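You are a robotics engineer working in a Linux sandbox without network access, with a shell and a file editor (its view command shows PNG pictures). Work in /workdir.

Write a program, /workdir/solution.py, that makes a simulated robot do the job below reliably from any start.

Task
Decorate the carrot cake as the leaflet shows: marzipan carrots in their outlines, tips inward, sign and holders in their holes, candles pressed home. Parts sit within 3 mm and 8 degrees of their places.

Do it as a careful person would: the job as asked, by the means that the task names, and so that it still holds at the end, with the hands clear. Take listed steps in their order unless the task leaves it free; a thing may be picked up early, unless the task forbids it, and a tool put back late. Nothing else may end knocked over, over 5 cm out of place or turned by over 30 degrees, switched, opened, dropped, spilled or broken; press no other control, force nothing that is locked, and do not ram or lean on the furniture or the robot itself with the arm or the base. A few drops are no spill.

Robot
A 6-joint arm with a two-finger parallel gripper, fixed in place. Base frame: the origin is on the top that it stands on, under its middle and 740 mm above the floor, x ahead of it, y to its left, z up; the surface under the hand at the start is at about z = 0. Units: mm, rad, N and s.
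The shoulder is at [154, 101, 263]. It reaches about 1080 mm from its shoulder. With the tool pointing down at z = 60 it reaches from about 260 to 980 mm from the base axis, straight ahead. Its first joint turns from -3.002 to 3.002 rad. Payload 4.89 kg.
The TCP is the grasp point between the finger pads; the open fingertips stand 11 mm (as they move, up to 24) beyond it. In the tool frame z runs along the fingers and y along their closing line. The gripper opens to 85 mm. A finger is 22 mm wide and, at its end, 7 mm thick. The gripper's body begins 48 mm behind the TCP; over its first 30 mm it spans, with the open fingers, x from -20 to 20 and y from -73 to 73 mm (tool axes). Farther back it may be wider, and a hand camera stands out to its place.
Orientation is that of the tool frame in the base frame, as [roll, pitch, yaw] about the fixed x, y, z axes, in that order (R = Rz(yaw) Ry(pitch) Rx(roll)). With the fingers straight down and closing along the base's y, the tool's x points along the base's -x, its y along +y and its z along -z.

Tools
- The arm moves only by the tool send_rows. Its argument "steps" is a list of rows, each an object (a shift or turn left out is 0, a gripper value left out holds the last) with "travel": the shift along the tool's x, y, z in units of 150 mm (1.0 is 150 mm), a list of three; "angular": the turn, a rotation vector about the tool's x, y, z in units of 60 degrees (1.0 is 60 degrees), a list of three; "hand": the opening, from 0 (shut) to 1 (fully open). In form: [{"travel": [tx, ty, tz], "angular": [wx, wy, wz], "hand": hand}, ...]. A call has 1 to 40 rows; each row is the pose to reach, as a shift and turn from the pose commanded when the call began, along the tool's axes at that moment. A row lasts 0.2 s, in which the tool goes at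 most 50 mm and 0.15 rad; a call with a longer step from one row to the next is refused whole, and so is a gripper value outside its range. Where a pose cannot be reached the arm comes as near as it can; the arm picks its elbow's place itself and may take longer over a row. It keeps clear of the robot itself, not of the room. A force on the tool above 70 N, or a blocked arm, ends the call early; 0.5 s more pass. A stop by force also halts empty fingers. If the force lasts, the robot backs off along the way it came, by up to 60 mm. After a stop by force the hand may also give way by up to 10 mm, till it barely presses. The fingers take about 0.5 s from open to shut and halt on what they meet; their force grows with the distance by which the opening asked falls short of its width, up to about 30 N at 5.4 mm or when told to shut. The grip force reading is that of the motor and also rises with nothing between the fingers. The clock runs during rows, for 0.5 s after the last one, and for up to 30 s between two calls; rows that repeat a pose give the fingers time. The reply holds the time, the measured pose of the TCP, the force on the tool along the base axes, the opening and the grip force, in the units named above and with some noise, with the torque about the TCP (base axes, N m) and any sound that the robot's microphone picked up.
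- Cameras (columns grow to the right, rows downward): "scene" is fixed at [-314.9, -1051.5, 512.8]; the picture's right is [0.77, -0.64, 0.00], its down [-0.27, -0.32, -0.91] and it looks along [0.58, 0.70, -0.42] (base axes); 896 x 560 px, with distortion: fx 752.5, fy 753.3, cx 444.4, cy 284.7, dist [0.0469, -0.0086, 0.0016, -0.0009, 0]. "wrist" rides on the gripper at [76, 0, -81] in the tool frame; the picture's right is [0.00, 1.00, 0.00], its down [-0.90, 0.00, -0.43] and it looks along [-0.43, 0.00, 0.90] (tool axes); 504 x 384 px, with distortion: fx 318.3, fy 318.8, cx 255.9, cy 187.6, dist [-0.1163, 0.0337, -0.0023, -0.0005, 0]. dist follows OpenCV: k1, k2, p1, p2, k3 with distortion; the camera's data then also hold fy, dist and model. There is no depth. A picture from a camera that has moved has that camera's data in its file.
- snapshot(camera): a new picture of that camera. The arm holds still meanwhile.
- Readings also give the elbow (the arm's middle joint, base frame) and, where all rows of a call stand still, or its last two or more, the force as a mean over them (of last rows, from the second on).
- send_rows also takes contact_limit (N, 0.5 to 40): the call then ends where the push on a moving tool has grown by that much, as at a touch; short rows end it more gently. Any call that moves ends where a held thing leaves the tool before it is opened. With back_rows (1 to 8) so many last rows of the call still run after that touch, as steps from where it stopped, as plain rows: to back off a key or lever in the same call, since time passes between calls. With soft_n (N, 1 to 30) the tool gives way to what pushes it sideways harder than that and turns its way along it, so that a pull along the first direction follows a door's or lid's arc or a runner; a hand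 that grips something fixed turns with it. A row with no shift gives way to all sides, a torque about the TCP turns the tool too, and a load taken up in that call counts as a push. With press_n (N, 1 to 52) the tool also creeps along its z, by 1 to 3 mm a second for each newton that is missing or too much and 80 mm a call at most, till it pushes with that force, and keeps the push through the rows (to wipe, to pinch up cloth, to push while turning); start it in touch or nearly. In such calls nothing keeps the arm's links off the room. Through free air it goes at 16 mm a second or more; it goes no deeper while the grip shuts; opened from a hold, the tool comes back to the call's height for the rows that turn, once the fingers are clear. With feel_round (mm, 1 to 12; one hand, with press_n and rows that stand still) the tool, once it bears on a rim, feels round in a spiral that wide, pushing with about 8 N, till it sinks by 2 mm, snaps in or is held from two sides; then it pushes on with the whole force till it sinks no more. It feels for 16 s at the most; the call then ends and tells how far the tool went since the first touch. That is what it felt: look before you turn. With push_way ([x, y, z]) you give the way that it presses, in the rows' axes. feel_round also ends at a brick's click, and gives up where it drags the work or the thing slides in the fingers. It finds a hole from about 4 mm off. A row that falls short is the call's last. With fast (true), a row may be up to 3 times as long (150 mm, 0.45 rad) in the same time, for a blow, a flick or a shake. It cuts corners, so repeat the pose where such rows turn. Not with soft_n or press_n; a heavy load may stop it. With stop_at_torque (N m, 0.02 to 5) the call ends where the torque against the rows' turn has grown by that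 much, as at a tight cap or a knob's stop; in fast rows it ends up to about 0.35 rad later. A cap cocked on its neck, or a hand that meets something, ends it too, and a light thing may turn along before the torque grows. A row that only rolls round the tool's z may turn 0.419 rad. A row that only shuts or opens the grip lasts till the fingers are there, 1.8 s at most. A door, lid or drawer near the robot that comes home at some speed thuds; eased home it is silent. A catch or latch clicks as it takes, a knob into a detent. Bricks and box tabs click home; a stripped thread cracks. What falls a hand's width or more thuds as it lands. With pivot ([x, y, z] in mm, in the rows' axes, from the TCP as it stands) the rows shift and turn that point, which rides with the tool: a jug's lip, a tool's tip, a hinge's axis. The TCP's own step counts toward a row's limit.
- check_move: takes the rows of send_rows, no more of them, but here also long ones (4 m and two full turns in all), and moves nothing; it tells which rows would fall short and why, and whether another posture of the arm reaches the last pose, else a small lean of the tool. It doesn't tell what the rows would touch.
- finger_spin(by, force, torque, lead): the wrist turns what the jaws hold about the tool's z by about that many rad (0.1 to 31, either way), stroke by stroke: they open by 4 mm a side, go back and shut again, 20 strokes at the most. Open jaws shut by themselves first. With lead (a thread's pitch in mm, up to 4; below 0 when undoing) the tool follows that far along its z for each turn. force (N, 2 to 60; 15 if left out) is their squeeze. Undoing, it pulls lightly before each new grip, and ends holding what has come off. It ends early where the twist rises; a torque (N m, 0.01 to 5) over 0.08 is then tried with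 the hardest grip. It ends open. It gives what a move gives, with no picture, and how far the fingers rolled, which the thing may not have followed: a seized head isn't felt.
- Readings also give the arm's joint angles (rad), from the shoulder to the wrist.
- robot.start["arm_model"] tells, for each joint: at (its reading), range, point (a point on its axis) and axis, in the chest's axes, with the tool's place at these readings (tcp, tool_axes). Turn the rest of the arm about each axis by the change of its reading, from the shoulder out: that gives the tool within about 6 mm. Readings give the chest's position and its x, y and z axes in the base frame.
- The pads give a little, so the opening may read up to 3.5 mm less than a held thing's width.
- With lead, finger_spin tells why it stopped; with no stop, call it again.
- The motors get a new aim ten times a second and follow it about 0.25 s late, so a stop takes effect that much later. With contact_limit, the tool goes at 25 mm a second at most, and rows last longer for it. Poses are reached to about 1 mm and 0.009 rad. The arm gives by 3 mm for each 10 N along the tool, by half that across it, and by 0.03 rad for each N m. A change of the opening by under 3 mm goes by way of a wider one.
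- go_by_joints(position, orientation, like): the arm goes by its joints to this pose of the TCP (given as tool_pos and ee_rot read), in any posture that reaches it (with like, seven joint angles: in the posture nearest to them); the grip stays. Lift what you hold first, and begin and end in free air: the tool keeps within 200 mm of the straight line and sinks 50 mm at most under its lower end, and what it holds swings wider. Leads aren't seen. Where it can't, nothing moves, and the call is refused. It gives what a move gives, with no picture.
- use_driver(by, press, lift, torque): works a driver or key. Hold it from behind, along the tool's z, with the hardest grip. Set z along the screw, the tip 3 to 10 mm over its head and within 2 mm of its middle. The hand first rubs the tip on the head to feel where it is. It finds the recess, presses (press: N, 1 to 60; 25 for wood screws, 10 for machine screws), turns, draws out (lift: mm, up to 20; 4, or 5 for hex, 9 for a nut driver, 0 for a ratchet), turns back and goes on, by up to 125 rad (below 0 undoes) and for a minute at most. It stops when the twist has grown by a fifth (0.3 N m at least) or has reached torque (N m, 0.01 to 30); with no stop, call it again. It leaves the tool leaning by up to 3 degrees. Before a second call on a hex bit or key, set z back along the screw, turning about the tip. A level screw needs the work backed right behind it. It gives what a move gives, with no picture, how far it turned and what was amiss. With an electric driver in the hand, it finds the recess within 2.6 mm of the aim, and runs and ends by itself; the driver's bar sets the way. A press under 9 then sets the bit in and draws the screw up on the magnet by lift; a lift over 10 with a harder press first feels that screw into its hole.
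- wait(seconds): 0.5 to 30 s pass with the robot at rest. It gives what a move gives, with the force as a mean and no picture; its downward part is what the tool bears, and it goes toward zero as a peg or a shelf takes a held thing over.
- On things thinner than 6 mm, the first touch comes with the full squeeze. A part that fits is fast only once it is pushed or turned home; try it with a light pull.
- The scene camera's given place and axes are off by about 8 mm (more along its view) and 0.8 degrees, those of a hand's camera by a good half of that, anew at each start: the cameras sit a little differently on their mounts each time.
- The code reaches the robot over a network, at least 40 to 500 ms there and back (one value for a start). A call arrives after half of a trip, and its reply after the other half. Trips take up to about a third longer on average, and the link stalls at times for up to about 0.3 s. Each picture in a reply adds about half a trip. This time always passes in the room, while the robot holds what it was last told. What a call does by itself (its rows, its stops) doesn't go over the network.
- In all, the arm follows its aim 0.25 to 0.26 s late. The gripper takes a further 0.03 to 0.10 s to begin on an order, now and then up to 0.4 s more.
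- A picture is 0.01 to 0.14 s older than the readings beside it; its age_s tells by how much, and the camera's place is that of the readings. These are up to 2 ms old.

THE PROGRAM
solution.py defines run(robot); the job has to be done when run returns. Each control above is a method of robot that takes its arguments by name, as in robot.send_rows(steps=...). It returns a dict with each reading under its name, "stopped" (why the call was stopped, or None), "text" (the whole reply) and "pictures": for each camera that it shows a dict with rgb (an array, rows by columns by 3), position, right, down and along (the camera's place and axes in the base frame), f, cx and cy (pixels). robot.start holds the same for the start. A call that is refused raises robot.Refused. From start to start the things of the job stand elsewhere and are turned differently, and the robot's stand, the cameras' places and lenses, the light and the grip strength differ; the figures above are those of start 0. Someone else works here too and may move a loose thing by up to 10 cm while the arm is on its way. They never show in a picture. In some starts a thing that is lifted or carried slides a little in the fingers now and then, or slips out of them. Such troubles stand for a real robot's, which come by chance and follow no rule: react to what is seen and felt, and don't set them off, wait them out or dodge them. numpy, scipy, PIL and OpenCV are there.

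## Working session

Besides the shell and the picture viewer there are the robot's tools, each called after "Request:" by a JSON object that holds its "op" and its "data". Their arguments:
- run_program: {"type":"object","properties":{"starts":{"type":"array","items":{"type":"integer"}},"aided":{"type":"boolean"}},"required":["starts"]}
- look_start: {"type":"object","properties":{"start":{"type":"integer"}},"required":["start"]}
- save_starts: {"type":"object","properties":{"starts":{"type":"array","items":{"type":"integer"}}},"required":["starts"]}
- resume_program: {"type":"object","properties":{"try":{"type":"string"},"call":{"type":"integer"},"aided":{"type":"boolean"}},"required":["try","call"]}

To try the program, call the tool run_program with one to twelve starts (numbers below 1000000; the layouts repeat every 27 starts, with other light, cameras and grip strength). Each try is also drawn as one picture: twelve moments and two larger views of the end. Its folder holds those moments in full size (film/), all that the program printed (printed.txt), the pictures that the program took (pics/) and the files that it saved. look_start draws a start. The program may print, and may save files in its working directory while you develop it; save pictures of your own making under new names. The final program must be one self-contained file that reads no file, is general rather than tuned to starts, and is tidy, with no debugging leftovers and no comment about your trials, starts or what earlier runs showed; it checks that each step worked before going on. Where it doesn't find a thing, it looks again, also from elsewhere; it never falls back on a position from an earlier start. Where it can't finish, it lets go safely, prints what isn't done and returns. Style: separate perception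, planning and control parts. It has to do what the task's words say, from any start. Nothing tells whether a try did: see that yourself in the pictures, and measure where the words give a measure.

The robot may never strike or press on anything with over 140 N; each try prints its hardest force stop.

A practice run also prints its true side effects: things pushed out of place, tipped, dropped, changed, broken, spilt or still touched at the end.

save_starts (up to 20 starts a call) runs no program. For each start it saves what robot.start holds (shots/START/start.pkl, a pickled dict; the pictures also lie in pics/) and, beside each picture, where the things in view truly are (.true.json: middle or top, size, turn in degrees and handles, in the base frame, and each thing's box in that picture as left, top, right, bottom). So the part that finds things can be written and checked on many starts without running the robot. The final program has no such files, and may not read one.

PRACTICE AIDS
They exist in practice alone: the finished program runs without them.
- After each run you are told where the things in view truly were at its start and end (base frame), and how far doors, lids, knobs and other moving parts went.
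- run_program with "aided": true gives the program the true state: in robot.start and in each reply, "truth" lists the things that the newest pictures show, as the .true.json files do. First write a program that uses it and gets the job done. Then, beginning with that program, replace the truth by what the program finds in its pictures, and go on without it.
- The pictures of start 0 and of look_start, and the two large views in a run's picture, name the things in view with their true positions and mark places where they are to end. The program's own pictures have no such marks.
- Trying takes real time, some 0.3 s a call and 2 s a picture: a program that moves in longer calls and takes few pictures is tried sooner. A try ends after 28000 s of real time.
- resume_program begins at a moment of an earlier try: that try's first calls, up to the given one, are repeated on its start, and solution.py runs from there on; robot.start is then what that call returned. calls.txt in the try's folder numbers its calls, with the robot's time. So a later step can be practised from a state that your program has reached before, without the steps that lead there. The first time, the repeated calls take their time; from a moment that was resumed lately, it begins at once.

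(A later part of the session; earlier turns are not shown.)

```bash
cd /workdir; cat src/50_scout.py
```

```text
class Pilot:
    """Brings the hand from one place to another."""

    def __init__(self, arm, paths):
        self.arm, self.paths, self.world = arm, paths, paths.world

    @property
    def hand(self):
        held = self.world.held
        return Hand(self.arm.opening) if held is None else Hand(self.arm.opening, carry(held.pose, held.kind.skin))

    def way_to(self, goal, then=(), hand=None, without=None):
        """Rows to a pose, if the robot agrees to them and to going on through some more poses; else None."""
        if self.paths.from_refused(self.paths.kinematics.joints(np.array([goal, *then]))[0]).min() < 0:
            return None
        rows = self.paths.route(self.arm.pose, goal, hand or self.hand, without)
        refused = None if rows is None else self.arm.refusal(rows, then)
        if refused is None:
            return rows
        self.paths.shun(refused)
        return None

    def travel(self, goal, then=()):
        """Goes to a pose if there is a way, and one on through some more poses; tells whether it went."""
        rows = self.way_to(goal, then)
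        if rows is not None:
            self.arm.follow(rows)
        return rows is not None

    def get_ready(self):
        """Brings an arm that stands cramped, stretched or in another posture to where it can set out."""
        for _ in range(3):
            if self.paths.is_roomy(self.arm.joints, self.hand):
                return
            for q in self.paths.way_home(self.arm.joints):
                self.arm.swing(self.paths.kinematics.poses(q), q)
        raise Trouble("the arm does not get out of its posture")

    def get_clear(self):
        """Feels the way out of a tight spot, and up from among the things."""
        for _ in range(6):
            ways = (way for way in self.paths.escapes(self.arm.pose, self.hand)
                    if self.arm.refusal(straight(self.arm.pose, shift(way) @ self.arm.pose, 12)) is None)
            way = next(ways, None)
            if way is None:
                return
            self.arm.feel(way, 5.0, 5.0)


class Scout:
    """Takes the hand's camera round, and keeps what is known of the world up to date."""

    CALIBRATION_VIEWS = ((190, 5), (170, 35), (250, 35), (170, 35), (220, 35))
    SEARCH_ROUNDS = 3

    def __init__(self, pilot):
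        self.pilot, self.arm, self.world = pilot, pilot.arm, pilot.world
        self.mount, self.cast, self.first_view = CAMERA_MOUNT, None, None
        self.cells = grid(*(np.arange(low + 10, high, 20) for low, high in WORK_AREA.T), [0])
        self.looks, self.likeliest = np.zeros(len(self.cells), int), np.array([-40.0, 0, 0])
        self.holder_astray = False

    def view(self):
        view = self.arm.snapshot(self.mount)
        view.cast = view.cast if self.cast is None else self.cast
        return view

    def look(self, target, distance, **manner):
        """A view of a point, or None if the arm can get to no place from which it shows."""
        hand = self.pilot.hand if self.world.held else Hand(FULL_OPENING)
        for farther in (1, 1.35):
            poses = self.pilot.paths.viewpoints(self.arm.pose, target, distance * farther, hand, self.mount, **manner)
            if any(self.pilot.travel(pose) for pose in islice(poses, 10)):
                if not self.world.held:
                    self.arm.open(FULL_OPENING)
                return self.view()
        return None

    def looks_at(self, target, distance, leans, earlier=(), **manner):
        """Views of a point from different sides."""
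        views = []
        for lean in leans:
            views.append(self.look(target, distance, earlier=[*earlier, *views], lean=lean * DEG, **manner))
            if views[-1] is None:
                raise Trouble("the camera cannot get there")
        return views

    # ---- The board, the cake and the camera's own place

    def get_bearings(self, first_overview):
        self.pilot.get_ready()
        self._find_board(first_overview)
        for _ in range(3):
            views = self._calibrate(self._find_cake())
            if views:
                break
        else:
            raise Trouble("the cake's top does not show clearly")
        self.cast = colour_cast(views, self.world.board)
        for view in views:
            view.cast = self.cast
        self.world.board = fit_board(views, self.world)[0]
        self.world.parts += [Part(kind, self.world.board @ home) for kind in LEAFLET_ORDER for home in kind.homes]
        for view in views:
            self._notice(view)

    def _find_board(self, overview):
        views = [overview]
        for heading in np.array([0, -45, 45, -80, 80]) * DEG:
            self.world.board = find_board(views)
            if self.world.board is not None:
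                view = self.look(carry(self.world.board, [-60, 0, 40]), 350, height=200, lean=10 * DEG)
                if view is not None:
                    view.cast = self.cast = colour_cast([view], self.world.board)
                    self.world.board, count = fit_board([view], self.world)
                    if count > 30:
                        self.first_view = view
                        return
            self.world.board = None
            view = self.look(carry(turn(Z, heading), 500 * X), 440, height=290) or self.arm.overview()
            view.cast = colour_cast([view])
            views = [*(earlier for earlier in views if earlier.tool is not None), view]
        raise Trouble("the board is nowhere to be seen")

    def _find_cake(self):
        """The cake's rough pose, by wide views over the board."""
        for place in ([-60, 0], [-60, 0], [-150, 150], [-150, -150], [20, 180], [20, -180]):
            target = carry(self.world.board, [*place, 40])
            view, self.first_view = self.first_view or self.look(target, 350, height=200), None
            if view is not None:
                cake, score = spot_cake(view, target, 280)
                if score > 0.1:
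                    return cake
        raise Trouble("the cake is nowhere to be seen")

    def _calibrate(self, rough):
        """Measures the camera's mount and the cake's pose together; gives the views, or None if they disagree."""
        self.world.cake, views, marks = rough, [], []
        for distance, lean in self.CALIBRATION_VIEWS:
            view = self.look(rough[:3, 3], distance, earlier=views, lean=lean * DEG, height=115, roll=75 * DEG)
            found = view and cake_alone(view, rough[:3, 3])
            if found:
                views.append(view)
                self.world.cake, marks = found[0], marks + found[1]
        if len(views) < 4:
            return None
        _, cake = calibrate(views, marks, self.world.cake)
        marks = cake_marks(views, cake, (), 3)
        mount, cake = calibrate(views, marks, cake)
        if min(support([some for some in marks if some.view is view], cake) for view in views) < 35:
            return None
        self.mount, self.world.cake = mount, cake
        return views

    def _covers(self, view):
        """Convex shapes that may hide the cake's top."""
        things = [(part.kind, part.pose) for part in self.world.seated()]
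        things += [(held.kind, view.tool @ held.pose) for held in [self.world.held] if held]
        return [carry(pose, points) for kind, pose in things for _, points in kind.pieces]

    def _cake_in(self, views, guess, spread):
        """The cake's pose near a guess, if the views bear one out."""
        move = guess @ inverse(self.world.cake)
        covers = [carry(move, points) for points in self._covers(views[-1])]
        cake, marks = fit_cake(views, Belief(guess, spread, guess), covers)
        return cake if support(marks, cake) > 16 * len(views) else None

    def cake_stayed(self, view):
        """Whether a view shows the cake where it was."""
        cake = self._cake_in([view], self.world.cake, [2, 2, 0.3, 0.003, 0.003, 0.03])
        return cake is not None and np.abs(carry(cake, RINGS) - carry(self.world.cake, RINGS)).max() < 1.0

    def track_cake(self):
        """Measures the cake's pose anew, wherever it is now, and gives the views that show it."""
        guess = self.world.cake
        for _ in range(4):
            views = self.looks_at(guess[:3, 3], 200, (20, 20), height=115)
            cake = self._cake_in(views, guess, [3, 3, 1, 0.01, 0.01, 0.03])
            if cake is None:
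                cake = self._cake_in(views, spot_cake(views[-1], guess[:3, 3], 120)[0], [10, 10, 6, 0.1, 0.1, 0.1])
            if cake is not None:
                self.world.move_cake(cake)
                return views
            guess = self._find_cake()
            self.world.move_cake(guess)
        raise Trouble("the cake's top does not show clearly")

    def _in_place(self, part, pose, score, views):
        """Whether views show a thing in its seat. A white holder on white icing shows by hiding its ring."""
        if part.kind is HOLDER:
            return max(ring_shown(view, self.world.cake, HOLDER_HOLES[part.seat]) for view in views) < 0.5
        return score > 0.42 and self.world.fits_seat(part.kind, pose, part.seat)

    def inspect(self):
        """Looks at everything on the cake; what is not in its place counts as loose again."""
        views, doubtful = self.track_cake(), self.world.seated()
        if doubtful and doubtful[-1].kind is CARROT:
            pose, views = self._roll_of(doubtful[-1], views)
            doubtful[-1].pose = pose if is_rolled(pose) else doubtful[-1].pose
        for more in (True, True, False):
            fits = {part: fit_part(views, part.kind, Belief(part.pose, [2, 2, 2, 0.06, 0.06, 0.08]), self.world)
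                    for part in doubtful}
            doubtful = [part for part, fit in fits.items() if not self._in_place(part, *fit, views)]
            if not doubtful:
                return
            if more:
                views = views[-2:] + self.looks_at(doubtful[0].position, 190, (28, 28), views, height=115)
        for part in doubtful:
            print(f"A {part.kind.name} is not in its place.")
            self.expect(part, fits[part][0], sure=fits[part][1] > 0.42)

    # ---- Loose things

    def _sought(self):
        return [kind for kind in LEAFLET_ORDER
                if sum(part.kind is kind and part.sure for part in self.world.parts) < len(kind.seats)]

    def _spot(self, views, kind, *where):
        """Fits of loose things. Icing often looks like a holder, so none is believed on the cake unless one fell there."""
        return [(pose, score) for pose, score in spot_parts(views, kind, self.world, *where)
                if kind is not HOLDER or self.holder_astray or not self.world.on_cake(Part(kind, pose))]

    def _notice(self, view, least_score=0.56):
        """Adds the loose things that a view shows, and marks off the ground that it shows."""
        for kind in self._sought():
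            for pose, score in self._spot([view], kind):
                if score > least_score and all(gap(pose[:3, 3], part.position) > 18 for part in self.world.parts):
                    self.world.parts.append(Part(kind, pose, sure=False))
        points = carry(self.world.board, self.cells + 16 * Z)
        shown = view.read(cv2.erode(view.clear, np.ones((21, 21)), borderValue=0), view.project(points)) > 0.9
        shown &= (np.linalg.norm(view.eye - points, axis=1) < 440) & (angle_between(view.eye - points, Z) < 48 * DEG)
        self.looks += shown & self.world.in_sight(view.eye, points)

    def search(self, kind, count):
        """Looks over the table, least seen parts first, until so many loose things of a kind are known."""
        points = carry(self.world.board, self.cells + 16 * Z)
        walls = [solid.moved(self.world.cake) for solid in CAKE_SOLIDS[1:2]] + ROBOT_STAND[1:2]
        self.looks[clearance(walls, points[:, None], 1) < 0] = self.SEARCH_ROUNDS
        likely = np.exp(-np.linalg.norm((self.cells - self.likeliest)[:, :2] / [200, 300], axis=1) ** 2)
        apart = np.linalg.norm(self.cells[:, None] - self.cells, axis=-1)
        while len(self.world.loose(kind)) < count and self.looks.min() < self.SEARCH_ROUNDS:
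            done = self.looks.min()
            worth = np.exp(-(apart / 130) ** 2) @ (likely * (self.looks == done))
            cell = np.argmax(worth * (self.looks == done))
            view = self.look(points[cell], 320 - 40 * done, height=125, lean=(8 + 12 * done) * DEG)
            if view is not None:
                self._notice(view, 0.56 - 0.08 * done)
            self.looks[(apart[cell] < 65) & (self.looks == done)] += 1

    def expect(self, part, pose, sure=False):
        """Takes note that a thing is loose, and about here."""
        self.world.parts = [other for other in self.world.parts if other is not part]
        self.world.parts.append(replace(part, pose=pose, seat=None, sure=sure))
        self.looks[:], self.likeliest = 0, carry(inverse(self.world.board), pose[:3, 3])
        self.holder_astray |= part.kind is HOLDER and gap(pose[:2, 3], self.world.cake[:2, 3]) < 105

    def examine(self, part):
        """Measures a loose thing and its neighbours from close by; gives the views, or None if it is gone."""
        tall = part.position[2] - self.world.ground(part.position) > 15
        views = self.looks_at(part.position, 190, (40, 40) if tall and part.kind is not HOLDER else (20, 20), height=55)
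        middle = part.position.copy()
        for kind in {part.kind, CARROT, HOLDER} & {*self.world.lacking()}:
            fits = [fit_part(views, kind, Belief(known.pose, [3, 3, 2, 0.1, 0.1, 0.1]), self.world)
                    for known in self.world.near(kind, middle, 15) if known.sure and known.seat is None]
            fits = [settled(views, kind, *fit, self.world) for fit in fits]
            if kind is not part.kind or not fits or fits[0][1] < 0.6 or kind in (CARROT, HOLDER):
                fits += self._spot(views, kind, middle, 110 if kind is part.kind else 65)
            self._merge(kind, fits, part)
        if part.kind is CARROT and part in self.world.parts:
            part.pose, views = self._roll_of(part, views)
        return views if part in self.world.parts else None

    def _roll_of(self, carrot, views):
        """A carrot's pose with its true side up, as further views from its sides show it; and all the views."""
        with suppress(Trouble):
            views = views + self.looks_at(carrot.position, 175, (50, 50), views, height=55)
        return right_way_up(views, carrot.pose, self.world), views

    def _merge(self, kind, fits, examined):
        """Brings the known things of a kind into line with fresh fits."""
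        white_on_white = kind is examined.kind is HOLDER and self.world.on_cake(examined)
        confirmed, least_score = [], 0.36 if white_on_white else 0.48
        for pose, score in sorted(fits, key=lambda fit: -fit[1]):
            if score > least_score and all(gap(pose[:3, 3], other.position) > 12 for other in confirmed):
                known = [part for part in self.world.near(kind, pose[:3, 3], 25) if part not in confirmed]
                if not known:
                    known = [Part(kind, pose, sure=False)]
                    self.world.parts += known
                if known[0].seat is None:
                    known[0].pose = upright_frame(kind, pose)
                    known[0].sure |= known[0] is examined
                confirmed.append(known[0])
        if examined.kind is kind and examined not in confirmed:
            self.world.parts.remove(examined)
            if examined.sure:
                self.looks[:], self.likeliest = 0, carry(inverse(self.world.board), examined.position)

    def _turn_of(self, part):
        """Sorts loose things: those on the cake first, those that gave trouble last, else by distance."""
        return part.failures - 2 * self.world.on_cake(part), gap(part.position, self.arm.pose[:3, 3])

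    def find(self, kind, latest=False):
        """A loose thing of a kind, or the one that was let go last, freshly measured; and the views of it."""
        count = len(self.world.loose(kind)) if latest else 1
        for _ in range(12):
            self.search(kind, count)
            loose = self.world.loose(kind)
            if not loose:
                break
            part = loose[-1] if latest else min(loose, key=self._turn_of)
            part.failures += 1
            views = self.examine(part)
            if views:
                part.failures -= 1
                return part, views
        raise Missing(f"no further {kind.name} is to be seen")

    def confirm(self, part, views):
        """Refines a thing's pose by a view from where the hand is, and makes sure that it is still there."""
        view = self.view()
        pose, score = fit_part([*views, view], part.kind, Belief(part.pose, [1, 1, 1, 0.05, 0.05, 0.05]),
                               self.world, (1.5, 1))
        alone, _ = fit_part([view], part.kind, Belief(pose, [1, 1, 1, 0.05, 0.05, 0.05]), self.world, (1.5, 1))
        fits = agreement([view], part.kind, alone, self.world)
        if len(fits) > 20 and fits.mean() < 0.35:
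            raise Trouble(f"the {part.kind.name} is no longer where it was")
        pose = settled([*views, view], part.kind, pose, score, self.world)[0]
        part.pose = nearest_spin(part.kind, pose, part.pose)
```

```bash
cd /workdir; cat src/60_hands.py src/40_arm.py
```

```text
class Hands:
    """Takes things, and puts them on the cake or down on open ground."""

    # Where to feel for a hole; a thing that slides between the pads does so along the first axis.
    PROBES = [(0, 0), (2.2, 0), (-2.2, 0), (0, 1.8), (0, -1.8), *product((4.5, -4.5, 7, -7, 9.5, -9.5), [0])]

    def __init__(self, scout, grasps):
        self.scout, self.grasps, self.places = scout, grasps, grasps.places
        self.pilot, self.arm, self.world = scout.pilot, scout.arm, scout.world

    def pinch(self, part, pick, views):
        """Takes hold of a thing; tells False, without having touched it, if the arm cannot go all the way."""
        arm, pad = self.arm, fingertip(pick.grip.width) * Z
        tool, halfway, far = backed(part.pose @ pick.grasp, [0, STAND_OFF / 2, STAND_OFF])
        leaving = backed(shift(self.grasps.way_out(part)) @ tool, [0, 25, 50])
        over, *onward = pick.put.course(pick.held)
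        laden = Hand(pick.grip.width, carry(pick.held, part.kind.skin))
        arm.open(min(pick.opening, arm.order))
        if not self.pilot.travel(far, [halfway, tool, *leaving]) or self.pilot.way_to(over, onward, laden, part) is None:
            return False
        arm.open(pick.opening)
        self.scout.confirm(part, views)
        tool, far = backed(part.pose @ pick.grasp, [0, STAND_OFF])
        part.tried += (tool,)
        if not (self._come_in(tool, pad) and self._shut_on(pick.grip)):
            arm.open(pick.opening)
            arm.glide(far)
            raise Trouble(f"the fingers did not get hold of the {part.kind.name}")
        miss = carry(inverse(arm.pose) @ tool, pad) - pad
        self.world.parts.remove(part)
        self.world.held = replace(part, pose=shift(miss * [1, 0, 1]) @ pick.held)
        return True

    def shove(self, part, shove):
        """Shoves a thing with the shut fingers; tells False, without having moved, if the arm cannot go that way."""
        arm, far = self.arm, backed(shove.start, [STAND_OFF])[0]
        onward = [shove.start, *backed(shift(shove.stroke) @ shove.start, [0, STAND_OFF])]
        arm.open(0)
        if not self.pilot.travel(far, then=onward):
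            return False
        part.tried += (shove.start,)
        if self._come_in(shove.start, fingertip(0) * Z):
            (self._roll if shove.rolling else self._push)(shove)
            self.scout.expect(part, shift(shove.way) @ part.pose)
        self._back_off()
        return True

    def _push(self, shove):
        for _ in range(4):
            left = shove.stroke - (self.arm.pose - shove.start)[:3, 3]
            if np.linalg.norm(left) < 5 or not self.arm.feel(left, 6.0, 2.5):
                break

    def _roll(self, shove):
        if self.arm.feel(-7 * Z, 1.5, 0.7):
            self.arm.rub(shove.stroke, 3.0)

    def _come_in(self, tool, point):
        """Comes along the tool's axis to a pose, and tells whether nothing was in the way."""
        near, far = backed(tool, [12, STAND_OFF])
        self.arm.glide(far)
        return self._reach(near, point, 5.0) and self._reach(tool, point, 2.0)

    def _reach(self, goal, point, stride):
        """Feels the way to a pose, and tells whether nothing was in the way."""
        if self.arm.feel(carry(goal, point) - carry(self.arm.pose, point), 4.0, stride):
            return gap(carry(goal, point), carry(self.arm.pose, point)) < 1.5
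        self.arm.settle(goal, point)
        return True

    def _shut_on(self, grip):
        """Shuts the fingers, and tells whether they hold a thing of the right width without riding up on it."""
        before = self.arm.pose
        self.arm.squeeze(grip.width)
        return self.arm.holding and -4 < self.arm.opening - grip.width < 3 and (self.arm.pose - before)[2, 3] < 2

    def lift(self, part):
        lifted = shift(self.grasps.way_out(part)) @ self.arm.pose
        self.arm.glide(lifted, 4.0)
        self.arm.glide(backed(lifted, [50])[0])

    def _puts(self, goals):
        return islice(self.places.puts(self.world.held.pose, self.arm.opening, goals, self.arm.pose, self.world.solids()), 30)

    def _hover(self, puts):
        """Brings the held thing over the first of some puts that the arm can get to, and gives that."""
        for put in puts:
            over, *onward = put.course(self.world.held.pose)
            if self.pilot.travel(over, onward):
                self.arm.glide(over)
                return put
        raise Trouble(f"the hand cannot bring the {self.world.held.kind.name} there")

    def _let_go(self):
        """Opens the fingers, and gives the thing that they held."""
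        self.arm.open(min(self.arm.opening + 1 + LET_GO, FULL_OPENING))
        part, self.world.held = self.world.held, None
        return part

    def _back_off(self):
        self.arm.glide(backed(self.arm.pose, [25])[0], 5.0)
        self.arm.glide(backed(self.arm.pose, [STAND_OFF - 25])[0])

    def _push_in(self, way):
        """Pushes the held thing along a way into its hole, giving way to the hole's sides."""
        self.arm.heard = ""
        self.arm.feel(way, 8.0, soft_n=1.5)
        if self.world.held.kind is CANDLE and self.arm.holding and "snap" not in self.arm.heard:
            self.arm.feel(4 * unit(way), 14.0, soft_n=1.5)

    def _lower(self, put, probe):
        """Lowers the held thing into its seat, and tells whether it got there; if not, it lifts it again."""
        arm, held, up = self.arm, self.world.held, put.pose[:3, 2]
        foot = carry(held.pose, held.kind.skin[:, 2].min() * Z)
        beside = unit(np.cross(up, arm.pose[:3, 1]))
        tool = shift(probe[0] * beside + probe[1] * np.cross(up, beside)) @ put.pose @ inverse(held.pose)
        rise, over = max(held.kind.depth - put.drop, 0) + 6, arm.pose
        arm.feel(carry(shift(rise * up) @ tool, foot) - carry(arm.pose, foot), 4.0, 4.0)
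        arm.settle(shift(rise * up) @ tool, foot)
        way = -(rise + (0.3 if put.drop else 2.5)) * up
        if held.kind.depth:
            self._push_in(way)
        else:
            arm.feel(way, 3.0)
        if not arm.holding:
            raise Trouble(f"the {held.kind.name} has left the fingers")
        short = (carry(arm.pose, foot) - carry(tool, foot)) @ up
        enough = 0.5 * (held.kind.depth - put.drop) - 1.4 if held.kind.depth else 7
        if "snap" in arm.heard if held.kind is CANDLE else short < enough:
            return True
        arm.glide(shift((rise - short) * up) @ arm.pose, 4.0)
        arm.glide(over)
        return False

    def _leave_in(self, seat):
        self.world.put_in(self._let_go(), seat)
        self._back_off()

    def seat(self, put):
        """Puts the held thing into a free place on the cake, as planned unless something has moved."""
        held, puts, probes, tracked, slides = self.world.held, [put], list(self.PROBES), False, 0
        while probes and slides < 4:
            put = self._hover(chain(puts, self._puts(self.places.seats(held.kind))))
            view, puts = self.scout.view(), [put]
            seen = held_as_seen(view, held.kind, held.pose)
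            if seen is not held.pose:
                print(f"The {held.kind.name} has slid in the fingers.")
                held.pose, puts, probes, slides = seen, [], list(self.PROBES), slides + 1
            elif not tracked and not self.scout.cake_stayed(view):
                cake, tracked = self.world.cake, True
                self.scout.track_cake()
                puts = [put.moved(self.world.cake @ inverse(cake))] * bool(alike(cake, self.world.cake, 2, 2 * DEG))
            elif self._lower(put, probes.pop(0)):
                return self._leave_in(put.seat)
        raise Trouble(f"the {held.kind.name} does not go into its place")

    def press(self, seat):
        """Pushes the held thing, which stands in its hole already, home."""
        held, up = self.world.held, self.world.cake[:3, 2]
        proud = (carry(self.arm.pose, held.position) - carry(self.world.cake, held.kind.seats[seat][:3, 3])) @ up
        self._push_in(-(proud + 2.5) * up)
        self._leave_in(seat)

    def _bench_puts(self):
        held = self.world.held
        spots = self.places.open_ground(held.kind, self.arm.pose[:3, 3] * [1, 1, 0])
        yield from self._puts(self.places.benches(held.kind, self.arm.opening, inverse(held.pose), spots))

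    def set_down(self, *planned):
        """Puts the held thing down on open ground."""
        put = self._hover(chain(planned, self._bench_puts()))
        self.arm.feel((put.course(self.world.held.pose)[1] - self.arm.pose)[:3, 3], 2.5, 1.5)
        self._release()

    def _release(self):
        part = self._let_go()
        self._expect_below(part)
        self._back_off()

    def _expect_below(self, part):
        """Takes note that a thing has left the hand."""
        pose = self.arm.pose @ part.pose
        pose[2, 3] = self.world.ground(pose[:3, 3]) + 8
        self.scout.expect(part, pose)

    def recover(self):
        """Leaves the hand empty and clear of things after a mishap; gives the thing that it has dropped, if any."""
        for step in (self.pilot.get_clear, self.set_down, self.pilot.get_clear, self.set_down, self._drop_gently):
            with suppress(Trouble):
                if self.world.held and self.arm.holding:
                    step()
        dropped, self.world.held = self.world.held, None
        if dropped:
            self._expect_below(dropped)
        with suppress(Trouble):
            self.pilot.get_clear()
        return dropped

    def _drop_gently(self):
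        self.arm.feel(-self.pilot.hand.lowest(self.arm.pose) * Z, 3.0, 3.0)
        self._release()


# ======================================================================================
# The job
# ======================================================================================


class Job:
    """Fills the places on the cake, sort by sort."""

    MOST_STEPS_IN_VAIN = 30

    def __init__(self, robot):
        self.world = World()
        paths = Paths(Kinematics(robot.start), self.world)
        self.grasps = Grasps(Places(paths))
        self.scout = Scout(Pilot(Arm(robot), paths))
        self.hands = Hands(self.scout, self.grasps)
        self.overview = View(robot.start["pictures"]["scene"])
        self.checked, self.dropped = True, None

    def _pinch(self, part, views, picks):
        """The first of some picks by which the hand has taken a thing, or None."""
        return next((pick for pick in islice(picks, 30) if self.hands.pinch(part, pick, views)), None)

    def _to_cake(self, part, views, least_hold):
        seat = self.world.seat_under(part)
        pick = self._pinch(part, views, self.grasps.for_seats(part, least_hold))
        if pick:
            self.checked = False
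            if seat is None:
                self.hands.lift(part)
                self.hands.seat(pick.put)
            else:
                self.hands.press(seat)
        return bool(pick)

    def _to_open_ground(self, part, views, least_hold):
        pick = self._pinch(part, views, self.grasps.for_benches(part, least_hold))
        if pick:
            self.world.held.failures -= 1
            self.hands.lift(part)
            self.hands.set_down(pick.put)
        return bool(pick)

    def _roll(self, part):
        """Rolls a carrot that lies on its side or back, unless it is on the cake."""
        rolled = part.kind is CARROT and is_rolled(part.pose) and not self.world.on_cake(part)
        return rolled and any(self.hands.shove(part, shove) for shove in self.grasps.rolls(part))

    def _shove(self, part):
        return any(self.hands.shove(part, shove) for shove in self.grasps.shoves(part))

    def _advance(self, part, views):
        """Seats a thing, or moves it so that it can be seated later."""
        part.failures += 1
        self.checked &= not self.world.on_cake(part)
        if not (self._roll(part)
                or self._to_cake(part, views, FIRM)
                or self.grasps.lies_well(part) and self._to_cake(part, views, WEAK)
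                or self._to_open_ground(part, views, FIRM)
                or self._shove(part)
                or self._to_cake(part, views, WEAK)
                or self._to_open_ground(part, views, WEAK)):
            part.tried = ()
            self.world.forget_unsure(part.position)
            raise Trouble(f"the hand cannot get at a {part.kind.name}")

    def _step(self):
        """Sees first to a thing that was dropped, then to checking the cake, then to the leaflet's next thing."""
        dropped, self.dropped = self.dropped, None
        if dropped:
            part, views = self.scout.find(dropped.kind, latest=True)
            if self.world.on_cake(part):
                self._advance(part, views)
        elif not self.checked:
            self.scout.inspect()
            self.checked = True
        else:
            self._advance(*self.scout.find(self.world.lacking()[0]))

    def work(self):
        self.scout.get_bearings(self.overview)
        for kind in (CARROT, HOLDER):
            self.scout.search(kind, len(kind.seats))
        fewest, steps_in_vain = len(self.world.lacking()), 0
        while self.world.lacking() or not self.checked:
            try:
                self._step()
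            except Trouble as trouble:
                print(f"Trying again: {trouble}.")
                self.checked &= self.world.held is None
                self.dropped = self.hands.recover()
            steps_in_vain += 1
            if self.checked and len(self.world.lacking()) < fewest:
                fewest, steps_in_vain = len(self.world.lacking()), 0
            if steps_in_vain > self.MOST_STEPS_IN_VAIN:
                raise Trouble("it has taken too many tries")


def run(robot):
    job = Job(robot)
    try:
        job.work()
        print("The cake is decorated.")
    except (Trouble, Missing) as trouble:
        job.hands.recover()
        left = ", ".join(kind.name for kind in job.world.lacking())
        print(f"Stopped: {trouble}. Not on the cake: {left or 'nothing, but the last check is missing'}.")


# ======================================================================================
# Control
# ======================================================================================


class Arm:
    """Moves the tool along poses given in the base frame, and reads the robot's senses."""

    def __init__(self, robot):
        self.robot, self.reading = robot, robot.start
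        self.order, self.squeezing = FULL_OPENING, False
        self.heard = ""

    @property
    def pose(self):
        return pose_of(Rotation.from_euler("xyz", self.reading["ee_rot"]).as_matrix(), self.reading["tool_pos"])

    @property
    def joints(self):
        return np.delete(self.reading["joint angles"], 2)

    @property
    def opening(self):
        return float(self.reading["opening"])

    @property
    def holding(self):
        return self.squeezing and self.opening > self.order + 1.5

    def _steps(self, poses):
        """Rows for poses; their rotation vectors run on past half a turn without a jump."""
        moves = inverse(self.pose) @ poses
        steps, last = [], np.zeros(3)
        for move, vector in zip(moves, rotation_vector(moves)):
            last = min(vector, vector - 2 * np.pi * unit(vector), key=lambda option: gap(option, last))
            steps.append({"travel": (move[:3, 3] / 150).tolist(), "angular": (last / (60 * DEG)).tolist(),
                          "hand": self.order / FULL_OPENING})
        return steps

    def _send(self, steps, **options):
        """Sends rows, and tells whether they were cut short."""
        try:
            self.reading = self.robot.send_rows(steps=steps, **options)
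        except self.robot.Refused as refusal:
            raise Trouble(f"a move was refused: {refusal}") from refusal
        self.heard += "".join(line for line in self.reading["text"].splitlines() if "heard" in line)
        return bool(self.reading["stopped"]) or "out of reach" in self.reading["text"]

    def refusal(self, poses, then=()):
        """The first pose that the robot itself finds out of reach on a way and on through some more, or None."""
        some = np.unique(np.linspace(0, len(poses) - 1, 40 - len(then)).round().astype(int))
        poses = np.array([*poses[some], *then])
        try:
            row = re.search(r"fall short.*?row (\d+)", self.robot.check_move(steps=self._steps(poses))["text"])
        except self.robot.Refused:
            return poses[len(poses) // 2]
        return row and poses[int(row[1]) - 1]

    def follow(self, poses):
        """Goes through poses in free air."""
        while len(poses):
            turned = np.linalg.norm(rotation_vector(inverse(self.pose) @ poses[:39]), axis=1)
            count = max(int(np.cumprod(turned < 2.0).sum()), 1)
            steps, poses = self._steps(poses[:count]), poses[count:]
            if self._send(steps if len(poses) else steps + steps[-1:]):
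                raise Trouble(f"a move ended early: {self.reading['stopped'] or 'out of reach'}")

    def swing(self, pose, joints):
        """Goes by the joints to a pose, in the posture of some joint angles; stays where it is if it cannot."""
        with suppress(self.robot.Refused):
            self.reading = self.robot.go_by_joints(
                position=pose[:3, 3].tolist(), orientation=Rotation.from_matrix(pose[:3, :3]).as_euler("xyz").tolist(),
                like=np.insert(joints, 2, 0).tolist())

    def glide(self, goal, stride=12.0):
        """Goes straight to a pose in free air."""
        self.follow(straight(self.pose, goal, stride))

    def settle(self, goal, point):
        """Shifts the tool until a point that rides with it is where it would be at the goal."""
        for share in (0.9, 0.6):
            miss = carry(goal, point) - carry(self.pose, point)
            if np.linalg.norm(miss) > 0.65:
                self.follow(straight(self.pose, shift(share * miss) @ self.pose, 5.0))

    def feel(self, vector, limit, stride=1.0, **options):
        """Shifts the tool slowly until its push has grown by `limit` N, and tells whether it did."""
        poses = straight(self.pose, shift(vector) @ self.pose, max(stride, np.linalg.norm(vector) / 38))
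        steps = self._steps(poses)
        return self._send(steps + steps[-1:], contact_limit=limit, **options)

    def rub(self, vector, force):
        """Shifts the tool slowly while it bears down with a force."""
        steps = self._steps(straight(self.pose, shift(vector) @ self.pose, 1.5))
        self._send(steps + steps[-1:], press_n=force, push_way=(-self.pose[2, :3]).tolist())

    def open(self, opening):
        self.squeezing = False
        if abs(opening - self.order) > 0.5:
            self.order = opening
            self._send(self._steps(self.pose[None]))

    def squeeze(self, width):
        """Grips with the full force, but shuts no farther than that takes, for the fingers grow as they shut."""
        self.open(max(width - 16, 0))
        self.squeezing = True

    def snapshot(self, mount):
        picture = self.robot.snapshot(camera="wrist")["pictures"]["wrist"]
        return View(picture, self.pose, self.opening, mount)

    def overview(self):
        return View(self.robot.snapshot(camera="scene")["pictures"]["scene"])
```

```bash
cd /workdir; cat src/34_plan_grasp.py
```

```text
LEAST_ROOM = 1.0
STAND_OFF = 70.0
LET_GO = 8.0
FIRM, WEAK = 0.5, 0.2


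def attitudes(headings, tilts, leans):
    """Turns of the tool from straight down: leans about its closing line, tilts of that line, headings."""
    heading, tilt, lean = grid(headings, tilts, leans).T * DEG
    return turn(Z, heading) @ turn(X, tilt) @ turn(Y, lean) @ TOOL_DOWN


def on_tiptoe(turns, opening):
    """The tool, so turned, with the lowest part of its fingertips at the origin."""
    tips = carry(turns, finger_points(opening)[:8])
    lowest = tips[..., 2].min(axis=1, keepdims=True)
    shares = ramp(tips[..., 2] - lowest, 9, 0)[..., None]
    return shift(-np.c_[(shares * tips[..., :2]).sum(axis=1) / shares.sum(axis=1), lowest]) @ turns


@lru_cache(maxsize=None)
def grasps_of(grip, least_hold):
    """Tool poses in a thing's frame for a grip, their costs, and a number that equally turned ones share."""
    spins, pitches = np.array(list(grip.spins)) * DEG, np.arange(24) * 15 * DEG
    turns = (turn(Z, spins)[:, None] @ turn(Y, pitches)).reshape(-1, 4, 4)
    tip, depths = fingertip(grip.width), np.r_[np.arange(0.2, 5.1, 0.8), 7, 9, 13, 17]
    pads = grid([-8.5, -7, -5.5, -4, -2, 0, 2, 4, 5.5, 7, 8.5], [0], tip - depths + grip.thickness / 2.5)
    poses = (turns[:, None] @ shift(-pads)).reshape(-1, 4, 4)
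    x, _, z = np.moveaxis(carry(inverse(poses), np.linspace(-0.5, 0.5, 9)[:, None] * grip.length * Z), -1, 0)
    inside = np.minimum(PAD_HALF_WIDTH - np.abs(x), tip - z) + grip.thickness / 2
    hold = grip.firmness * np.mean(0.8 * ramp(inside, -0.5, 2.5) + 0.2 * ramp(inside, 2.5, 7), axis=1)
    costs = 5 * (1 - hold) + 0.03 * np.abs(x.mean(axis=1))
    costs += np.repeat(list(grip.spins.values()), len(pitches) * len(pads))
    kept = hold > least_hold
    return grip.frame @ poses[kept], costs[kept], np.flatnonzero(kept) // len(pads)


def tilt_cost(z_up):
    """What it costs to lean the tool, by the upward share of its z axis."""
    return 0.8 * np.arccos(np.clip(-z_up, -1, 1)) ** 2


def tightness(room):
    """What it costs to have so little room round the hand."""
    return np.where(room > LEAST_ROOM, 0.6 * np.maximum(2.2 - room, 0) + 0.02 * np.maximum(10 - room, 0), np.inf)


def backed(tool, distances):
    return tool[..., None, :, :] @ shift(-np.array(distances, float)[:, None] * Z)


def cheapest(costs, groups):
    """The index of the cheapest in each group, cheapest first."""
    order = np.argsort(costs)
    return order[np.sort(np.unique(groups[order], return_index=True)[1])]


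def untried(part, tools):
    """Which tool poses differ from all in which a thing has been handled."""
    return ~np.any([np.zeros(len(tools), bool), *(alike(tools, tried, 9, 20 * DEG) for tried in part.tried)], axis=0)


@dataclass
class Put:
    """Where to let a thing go: its pose, the shift up to where it hovers first, and the seat (or -1) below."""

    pose: np.ndarray
    way_in: np.ndarray
    seat: int
    drop: float

    def moved(self, move):
        return replace(self, pose=move @ self.pose)

    def course(self, held):
        """The tool's poses when it hovers, when it lets go and when it has backed off."""
        tool, far = backed(self.pose @ inverse(held), [0, STAND_OFF])
        return shift(self.way_in) @ tool, tool, far


@dataclass
class Goals:
    """Several puts, field by field, and their costs."""

    poses: np.ndarray
    ways_in: np.ndarray
    seats: np.ndarray
    drops: np.ndarray
    costs: np.ndarray

    def put(self, index):
        return Put(self.poses[index], self.ways_in[index], self.seats[index], self.drops[index])


@dataclass
class Pick:
    """How to take a thing, and a put that can follow."""

    grip: Grip
    grasp: np.ndarray       # the tool's pose in the frame of the thing as it lies
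    held: np.ndarray        # the thing's pose in the tool's frame, once the pads have turned it
    opening: float
    put: Put


@dataclass
class Shove:
    """A level stroke of the shut fingers from a pose of the tool, and how far it should move a thing."""

    start: np.ndarray
    stroke: np.ndarray
    way: np.ndarray
    rolling: bool = False   # whether the fingertips bear on the thing's top


class Places:
    """Chooses where a thing is to be let go: on the cake, or on open ground from which it can be taken better."""

    RELEASES = attitudes([0], np.arange(-55, 56, 11), np.arange(-75, 76, 15))
    USUAL_PINCHES = shift(3 * Z) @ on_tiptoe(attitudes(np.arange(0, 360, 45), [0], [-40, -20, 0, 20, 40]), 32)

    def __init__(self, paths):
        self.paths, self.world, self.kinematics = paths, paths.world, paths.kinematics

    def seats(self, kind):
        """The free places on the cake. Candles fill those by the sign first, which only an upright hand reaches."""
        spins = np.arange(0, 360, 15 if kind.round else 360)
        seats, drops, spins = grid(self.world.free_seats(kind), kind.drops, spins).T
        seats, costs = seats.astype(int), np.array([kind.drops[drop] for drop in drops])
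        costs -= 0.01 * np.array(kind.seats)[seats, 0, 3] * (kind is CANDLE)
        poses = self.world.cake @ np.array(kind.seats)[seats] @ shift(drops[:, None] * Z) @ turn(Z, spins * DEG)
        return Goals(poses, (kind.depth + 25) * poses[:, :3, 2], seats, drops, costs)

    def access(self, spots, solids):
        """The share of the usual pinches for which there is room at each of some spots on the ground."""
        tools = backed(shift(spots)[:, None] @ self.USUAL_PINCHES, [0, STAND_OFF])
        return np.mean(self.paths.slack(tools, Hand(32), solids, 3).min(axis=2) > LEAST_ROOM, axis=1)

    def open_ground(self, kind, near, without=None):
        """Spots of bare, level ground that the hand can reach from most sides, the best ones near a point."""
        solids, radius = self.world.solids(without), 1.3 * np.linalg.norm(kind.skin, axis=1).max() + 4
        flat = grid(np.arange(-240, 111, 43), np.arange(-350, 351, 50))
        flat = flat[~within(flat, PAPER[0] - 35, PAPER[1] + 35)]
        spots = carry(self.world.board, np.c_[flat, BOARD_TOP * within(flat, 40 - BOARD_HALF, BOARD_HALF - 40)])
        spots = spots[clearance(solids, spots[:, None] + lathe(*grid(np.linspace(0, radius, 5), [6])), 6) > 5]
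        return spots[np.argsort(np.linalg.norm(spots - near, axis=1) - 1200 * self.access(spots, solids))[:8]]

    def releases(self, kind, width, grasps):
        """For each grasp and attitude: what it costs to let go so, the TCP's height, and the thing's fall."""
        ups = self.RELEASES[:, 2, :3] @ np.swapaxes(grasps[:, :3, :3], 1, 2)
        touching = kind.height(ups) + dot(ups, grasps[:, None, :3, 3])
        lowest = np.minimum(*(Hand(opening).lowest(self.RELEASES, 3) for opening in (width, width + LET_GO)))
        heights = np.maximum(touching + 0.5, 1.3 * LEAST_ROOM - lowest)
        falls = heights - touching
        costs = kind.awkward(ups) + falls / 5 + np.maximum(falls - 12, 0) + 0.3 * tilt_cost(self.RELEASES[:, 2, 2])
        return costs, heights, falls

    def benches(self, kind, width, grasp, spots):
        """Poses over some spots from which a thing, held by a grasp, falls so that it lies well."""
        costs, heights, falls = (values[0] for values in self.releases(kind, width, grasp[None]))
        headings = np.arange(0, 360, 30) + self.paths.random.integers(30)
        spot, heading, way = grid(range(len(spots)), headings, np.argsort(costs)[:12]).astype(int).T
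        tools = shift(spots[spot] + heights[way, None] * Z) @ turn(Z, heading * DEG) @ self.RELEASES[way]
        return Goals(tools @ inverse(grasp), np.tile(40 * Z, (len(way), 1)), np.full(len(way), -1), falls[way],
                     3 * costs[way] + 0.1 * spot)

    def _room(self, tools, ways_in, width, solids):
        """The least room that the hand has as it comes down to some poses, lets go and backs off."""
        entry = shift(ways_in[:, None] * np.array([[0], [0.5], [1]])) @ tools[:, None]
        leaving = backed(tools, [0, 20, 45, STAND_OFF])
        return np.minimum(self.paths.slack(entry, Hand(width), solids, 10).min(axis=1),
                          self.paths.slack(leaving, Hand(width + LET_GO), solids, 10).min(axis=1))

    def pairs(self, width, grasps, costs, groups, goals, starts, solids):
        """Pairs of a grasp's number and a put for which the hand has room, about the best first."""
        start_joints = self.kinematics.joints(starts)[0]
        tips = np.concatenate([finger_points(round(width + extra))[:8] for extra in (0, LET_GO)])
        x_up, y_up, z_up = (goals.poses[:, 2, :3] @ grasps[:, :3, axis].T for axis in range(3))
        bounds = costs + goals.costs[:, None] + tilt_cost(z_up) + 1.5 * np.maximum(-x_up, 0)
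        pairs = np.flatnonzero((z_up < -0.1) & (np.abs(y_up) < 0.85))
        pairs, tried = pairs[np.argsort(bounds.flat[pairs])], np.zeros(0, int)
        for first in range(0, min(len(pairs), 400000), 8000):
            goal, grasp = np.unravel_index(pairs[first:first + 8000], bounds.shape)
            tools, sorts = goals.poses[goal] @ grasps[grasp], groups[grasp] * len(goals.poses) + goal
            q, reached = self.kinematics.joints(tools)
            room = clearance(solids, carry(tools, tips), 10)
            totals = bounds[goal, grasp] + tightness(room) + 0.15 * self.paths.effort(start_joints[grasp], q)
            usable = np.flatnonzero(reached & (room > LEAST_ROOM) & ~np.isin(sorts, tried))
            usable = usable[cheapest(totals[usable], sorts[usable])]
            for batch in filter(len, np.array_split(usable, len(usable) // 150 + 1)):
                tried = np.r_[tried, sorts[batch]]
                room = self._room(tools[batch], goals.ways_in[goal[batch]], width, solids)
                for index in batch[np.argsort(totals[batch] + tightness(room))][:np.sum(room > LEAST_ROOM)]:
                    yield grasp[index], goals.put(goal[index])
                if len(tried) > 5000:
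                    return

    def puts(self, held, width, goals, tool, solids):
        """Ways to bring a thing, which has a pose in the tool's frame, to one of the goals."""
        none = np.zeros(1, int)
        return (put for _, put in self.pairs(width, inverse(held)[None], none, none, goals, tool[None], solids))


class Grasps:
    """Chooses how to pinch a thing so that it can be both taken and put down, or else how to shove it."""

    SKEWS = (0, 20, -20, 40, -40)
    SHOVERS = on_tiptoe(attitudes(np.arange(0, 360, 22.5), [-20, 0, 20], np.arange(-60, 61, 15)), 0)
    ROLLERS = on_tiptoe(attitudes([0, 180], [0, -20, 20], [0]), 0)

    def __init__(self, places):
        self.places, self.paths, self.world, self.kinematics = places, places.paths, places.world, places.kinematics

    def access(self, part):
        spot = np.r_[part.position[:2], self.world.ground(part.position)]
        return self.places.access(spot[None], self.world.solids(part))[0]

    def lies_well(self, part):
        """Whether a thing lies as it would if it had been laid on open ground."""
        return (part.kind is SIGN or part.kind.awkward(part.pose[2, :3]) < 0.5) and self.access(part) > 0.7

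    def way_out(self, part):
        """The shift that frees a thing: along its axis out of a hole, else straight up."""
        sunk = clearance(self.world.solids(part), carry(part.pose, part.kind.skin), 1) < -7
        return (part.kind.depth + 12) * part.pose[:3, 2] if sunk else 6 * Z

    def _taking(self, part, turned, width, grasps, solids):
        """What it costs to come in, pinch and leave by each grasp, and the opening to come with."""
        tools = turned @ grasps
        across = (carry(part.pose, part.kind.points) @ tools[:, :3, 1].T) - dot(tools[:, :3, 3], tools[:, :3, 1])
        needed = np.maximum(2 * np.round(np.abs(across).max(axis=0)), width)
        choices = np.minimum(needed + np.array([[16], [9], [5]]), FULL_OPENING)
        rooms = np.zeros(choices.shape)
        for opening in np.unique(choices):
            near = backed(tools[np.nonzero(choices == opening)[1]], [0, 12])
            rooms[choices == opening] = clearance(solids, carry(near, finger_points(round(opening))), 10).min(axis=1)
        widest = np.ptp(part.kind.points @ grasps[:, :3, 1].T, axis=0)
        shuts = (widest < width + 3) | (clearance(part.kind.solids, carry(grasps, finger_points(round(width))), 1) > 0)
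        costs = np.where(shuts, tightness(rooms) + [[0], [0.4], [1.2]], np.inf)
        openings, costs = choices[costs.argmin(axis=0), np.arange(len(tools))], costs.min(axis=0)
        lifted = shift(self.way_out(part)) @ tools
        course = np.concatenate([backed(tools, [0, 35, STAND_OFF]), backed(lifted, [0, 25, 50])], axis=1)
        for opening in np.unique(openings[np.isfinite(costs)]):
            some = (openings == opening) & np.isfinite(costs)
            costs[some] += 0.3 * tightness(self.paths.slack(course[some], Hand(opening), solids, 10).min(axis=1))
        loads = carry(course[:, 3:] @ inverse(grasps)[:, None], part.kind.points[::5])
        return np.where(clearance(solids, loads, 1).min(axis=1) > -0.5, costs, np.inf), openings

    def _lots(self, part, turned, grip, least_hold, solids, extra_cost):
        """Grasps by which a thing can be taken if the pads turn it so, with costs, groups and openings, in lots."""
        grasps, costs, groups = grasps_of(grip, least_hold)
        tools = turned @ grasps
        keep = (tools[:, 2, 2] < -0.15) & (np.abs(tools[:, 2, 1]) < 0.65)
        keep[keep] = self.kinematics.joints(tools[keep])[1] & untried(part, tools[keep])
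        keep[keep] = clearance(solids, carry(tools[keep], finger_points(round(grip.width))[:8]), 2) > LEAST_ROOM
        grasps, groups = grasps[keep], groups[keep]
        costs = costs[keep] + tilt_cost(tools[keep, 2, 2]) + 2 * np.abs(tools[keep, 2, 1])
        if len(grasps):
            best = cheapest(costs, groups)
            extras = dict(zip(groups[best], extra_cost(grasps[best])))
            costs = costs + [extras[group] for group in groups]
        order = np.argsort(costs)[:np.isfinite(costs).sum()]
        for first in range(0, len(order), 600):
            lot = order[first:first + 600]
            extra, openings = self._taking(part, turned, grip.width, grasps[lot], solids)
            fine = np.isfinite(extra)
            if fine.any():
                yield grasps[lot][fine], (costs[lot] + extra)[fine], groups[lot][fine], openings[fine]

    def for_seats(self, part, least_hold):
        """Ways to take a thing after which it can be put into a free place on the cake."""
        def from_above(grasps):
            return np.where((goals.poses[:, 2, :3] @ grasps[:, :3, 2].T).min(axis=0) < -0.1, 0, np.inf)

        solids, goals = self.world.solids(part), self.places.seats(part.kind)
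        for grip in part.kind.grips:
            offers = {}
            for grasps, costs, groups, openings in self._lots(part, part.pose, grip, least_hold, solids, from_above):
                starts = part.pose @ grasps
                for index, put in self.places.pairs(grip.width, grasps, costs, groups, goals, starts, solids):
                    offers[groups[index]] = offers.get(groups[index], 0) + 1
                    if offers[groups[index]] < 4:
                        yield Pick(grip, grasps[index], inverse(grasps[index]), openings[index], put)

    def _for_bench(self, part, turned, grip, least_hold, solids):
        """The best few grasps of a grip by which a thing can be taken and laid down well, with costs and openings."""
        def letting_go(grasps):
            return 1.5 * self.places.releases(part.kind, grip.width, grasps)[0].min(axis=1)

        for grasps, costs, groups, openings in self._lots(part, turned, grip, least_hold, solids, letting_go):
            return [(costs[index], grip, grasps[index], openings[index]) for index in cheapest(costs, groups)[:6]]
        return []

    def for_benches(self, part, least_hold):
        """Ways to take a thing to open ground; where no other will do, the pads turn it as they shut."""
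        solids, spots = self.world.solids(part), None
        pivot = shift(carry(part.pose, part.kind.grips[0].frame[:3, 3]))
        sunk = min(clearance(solids, carry(part.pose, part.kind.points), 0), 0)
        for skew in self.SKEWS:
            turned = pivot @ turn(Z, skew * DEG) @ inverse(pivot) @ part.pose
            if clearance(solids, carry(turned, part.kind.points), 0) < sunk - 1:
                continue
            options = [option for grip in part.kind.grips if not skew or grip.width < 40
                       for option in self._for_bench(part, turned, grip, least_hold, solids)]
            for _, grip, grasp, opening in sorted(options, key=lambda option: option[0]):
                spots = self.places.open_ground(part.kind, part.position, part) if spots is None else spots
                goals = self.places.benches(part.kind, grip.width, grasp, spots)
                for put in islice(self.places.puts(inverse(grasp), grip.width, goals, turned @ grasp, solids), 1):
                    yield Pick(grip, inverse(part.pose) @ turned @ grasp, inverse(grasp), opening, put)

    def rolls(self, part):
        """Ways to roll a carrot toward its flat side under the shut fingertips, the short way round first."""
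        solids, shell = self.world.solids(part), carry(part.pose, CARROT.shell)
        roll, side = np.arctan2(*part.pose[2, 1:3]), unit(np.cross(Z, part.pose[:3, 0]))
        over = np.r_[carry(part.pose, CARROT_GIRTH)[:2], shell[:, 2].max() + 3]
        for whole in (roll, roll - np.copysign(2 * np.pi, roll))[:1 + (abs(roll) > 100 * DEG)]:
            angle = np.copysign(min(abs(whole) + 10 * DEG, 135 * DEG), whole)
            way = CARROT_RADIUS * angle * carry(turn(Z, CARROT_TAPER / 2 * angle), side)
            if clearance(solids, shell + 2 * Z + way * np.linspace(0.2, 1.2, 6)[:, None, None], 0).min() < 0:
                continue
            starts = shift(over - way / 2) @ turn(Z, np.arctan2(way[1], way[0])) @ self.ROLLERS
            sweep = shift(np.linspace(-7 * Z, 2 * way - 7 * Z, 4)) @ starts[:, None]
            course = np.concatenate([sweep, backed(starts, [STAND_OFF]), backed(sweep[:, -1], [STAND_OFF])], axis=1)
            free = (self.paths.slack(course, Hand(0), solids, 3).min(axis=1) > LEAST_ROOM) & untried(part, starts)
            yield from (Shove(start, 2 * way, way, rolling=True) for start in sorted(starts[free], key=lambda t: t[2, 2]))

    def shoves(self, part):
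        """Ways to shove a thing that cannot be pinched to where the hand has more room, best first."""
        solids, shell = self.world.solids(part), carry(part.pose, part.kind.shell)
        ways = np.concatenate([circle(length, count=16) for length in (25, 45, 70)])
        tracks = shell + 2 * Z + (ways[:, None] * np.linspace(0.1, 1, 6)[:, None])[:, :, None]
        ways = ways[clearance(solids, tracks, 0).min(axis=1) > -0.5]
        ends = part.position + ways
        ends[:, 2] = self.world.ground(ends)
        worth = self.places.access(ends, solids) - self.access(part) - np.linalg.norm(ways, axis=1) / 1000
        strokes = [stroke for index in np.argsort(-worth)[:min(np.sum(worth > 0), 20)]
                   for stroke in self._strokes(part, shell, ways[index], -4 * worth[index], solids)]
        return [shove for _, shove in sorted(strokes, key=lambda stroke: stroke[0])]

    def _strokes(self, part, shell, way, base_cost, solids):
        """The best few strokes, with their costs, that meet a thing squarely and move it by a way."""
        ahead, middle = unit(way), carry(part.pose, part.kind.grips[0].frame[:3, 3])
        floor = self.world.ground(shell[shell[:, 2].argmin()])
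        tools = np.concatenate([shift([*middle[:2], floor + lift]) @ self.SHOVERS for lift in (1.2, BOARD_TOP + 1.2)])
        ends = shift(np.array([-20 * ahead, way - 10 * ahead]))[:, None] @ tools
        keep = self.kinematics.joints(ends)[1].all(axis=0)
        keep &= clearance(solids, carry(ends, finger_points(0)[:8]), 2).min(axis=0) > LEAST_ROOM
        tools, steps = tools[keep], np.arange(-60, 1, 3.0)
        # The gap between fingers and thing shrinks as fast as the fingers go if they meet it squarely.
        tip = fingertip(0)
        fingers = Solid.box(np.eye(4), [-PAD_HALF_WIDTH, -7, tip - 60], [PAD_HALF_WIDTH, 7, tip])
        gaps = fingers.distance(carry(inverse(shift(steps[:, None] * ahead) @ tools[:, None]), shell[::2])).min(axis=2)
        rows, touch = np.arange(len(tools)), np.argmax(gaps < 2, axis=1)
        square = (gaps[rows, touch - 1] - gaps[rows, touch]) / 3
        starts = shift((steps[touch] - 9)[:, None] * ahead) @ tools
        strokes = way + (9 + gaps[rows, touch])[:, None] * ahead
        costs = base_cost + 4 * (1 - square) + tilt_cost(tools[:, 2, 2])
        chosen = np.flatnonzero((touch > 0) & (square > 0.7) & untried(part, starts))
        chosen = chosen[np.argsort(costs[chosen])][:150]
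        if not len(chosen):
            return []
        sweep = shift(strokes[chosen, None] * np.linspace(0, 1, 6)[:, None]) @ starts[chosen, None]
        course = np.concatenate([sweep, backed(sweep[:, -1], [35, STAND_OFF])], axis=1)
        coming = backed(starts[chosen], [0, 15, 35, STAND_OFF])
        room = np.minimum(self.paths.slack(course, Hand(0), solids, 3).min(axis=1),
                          self.paths.slack(coming, Hand(0), self.world.solids(), 3).min(axis=1))
        return [(costs[index], Shove(starts[index], strokes[index], way)) for index in chosen[room > LEAST_ROOM][:2]]
```

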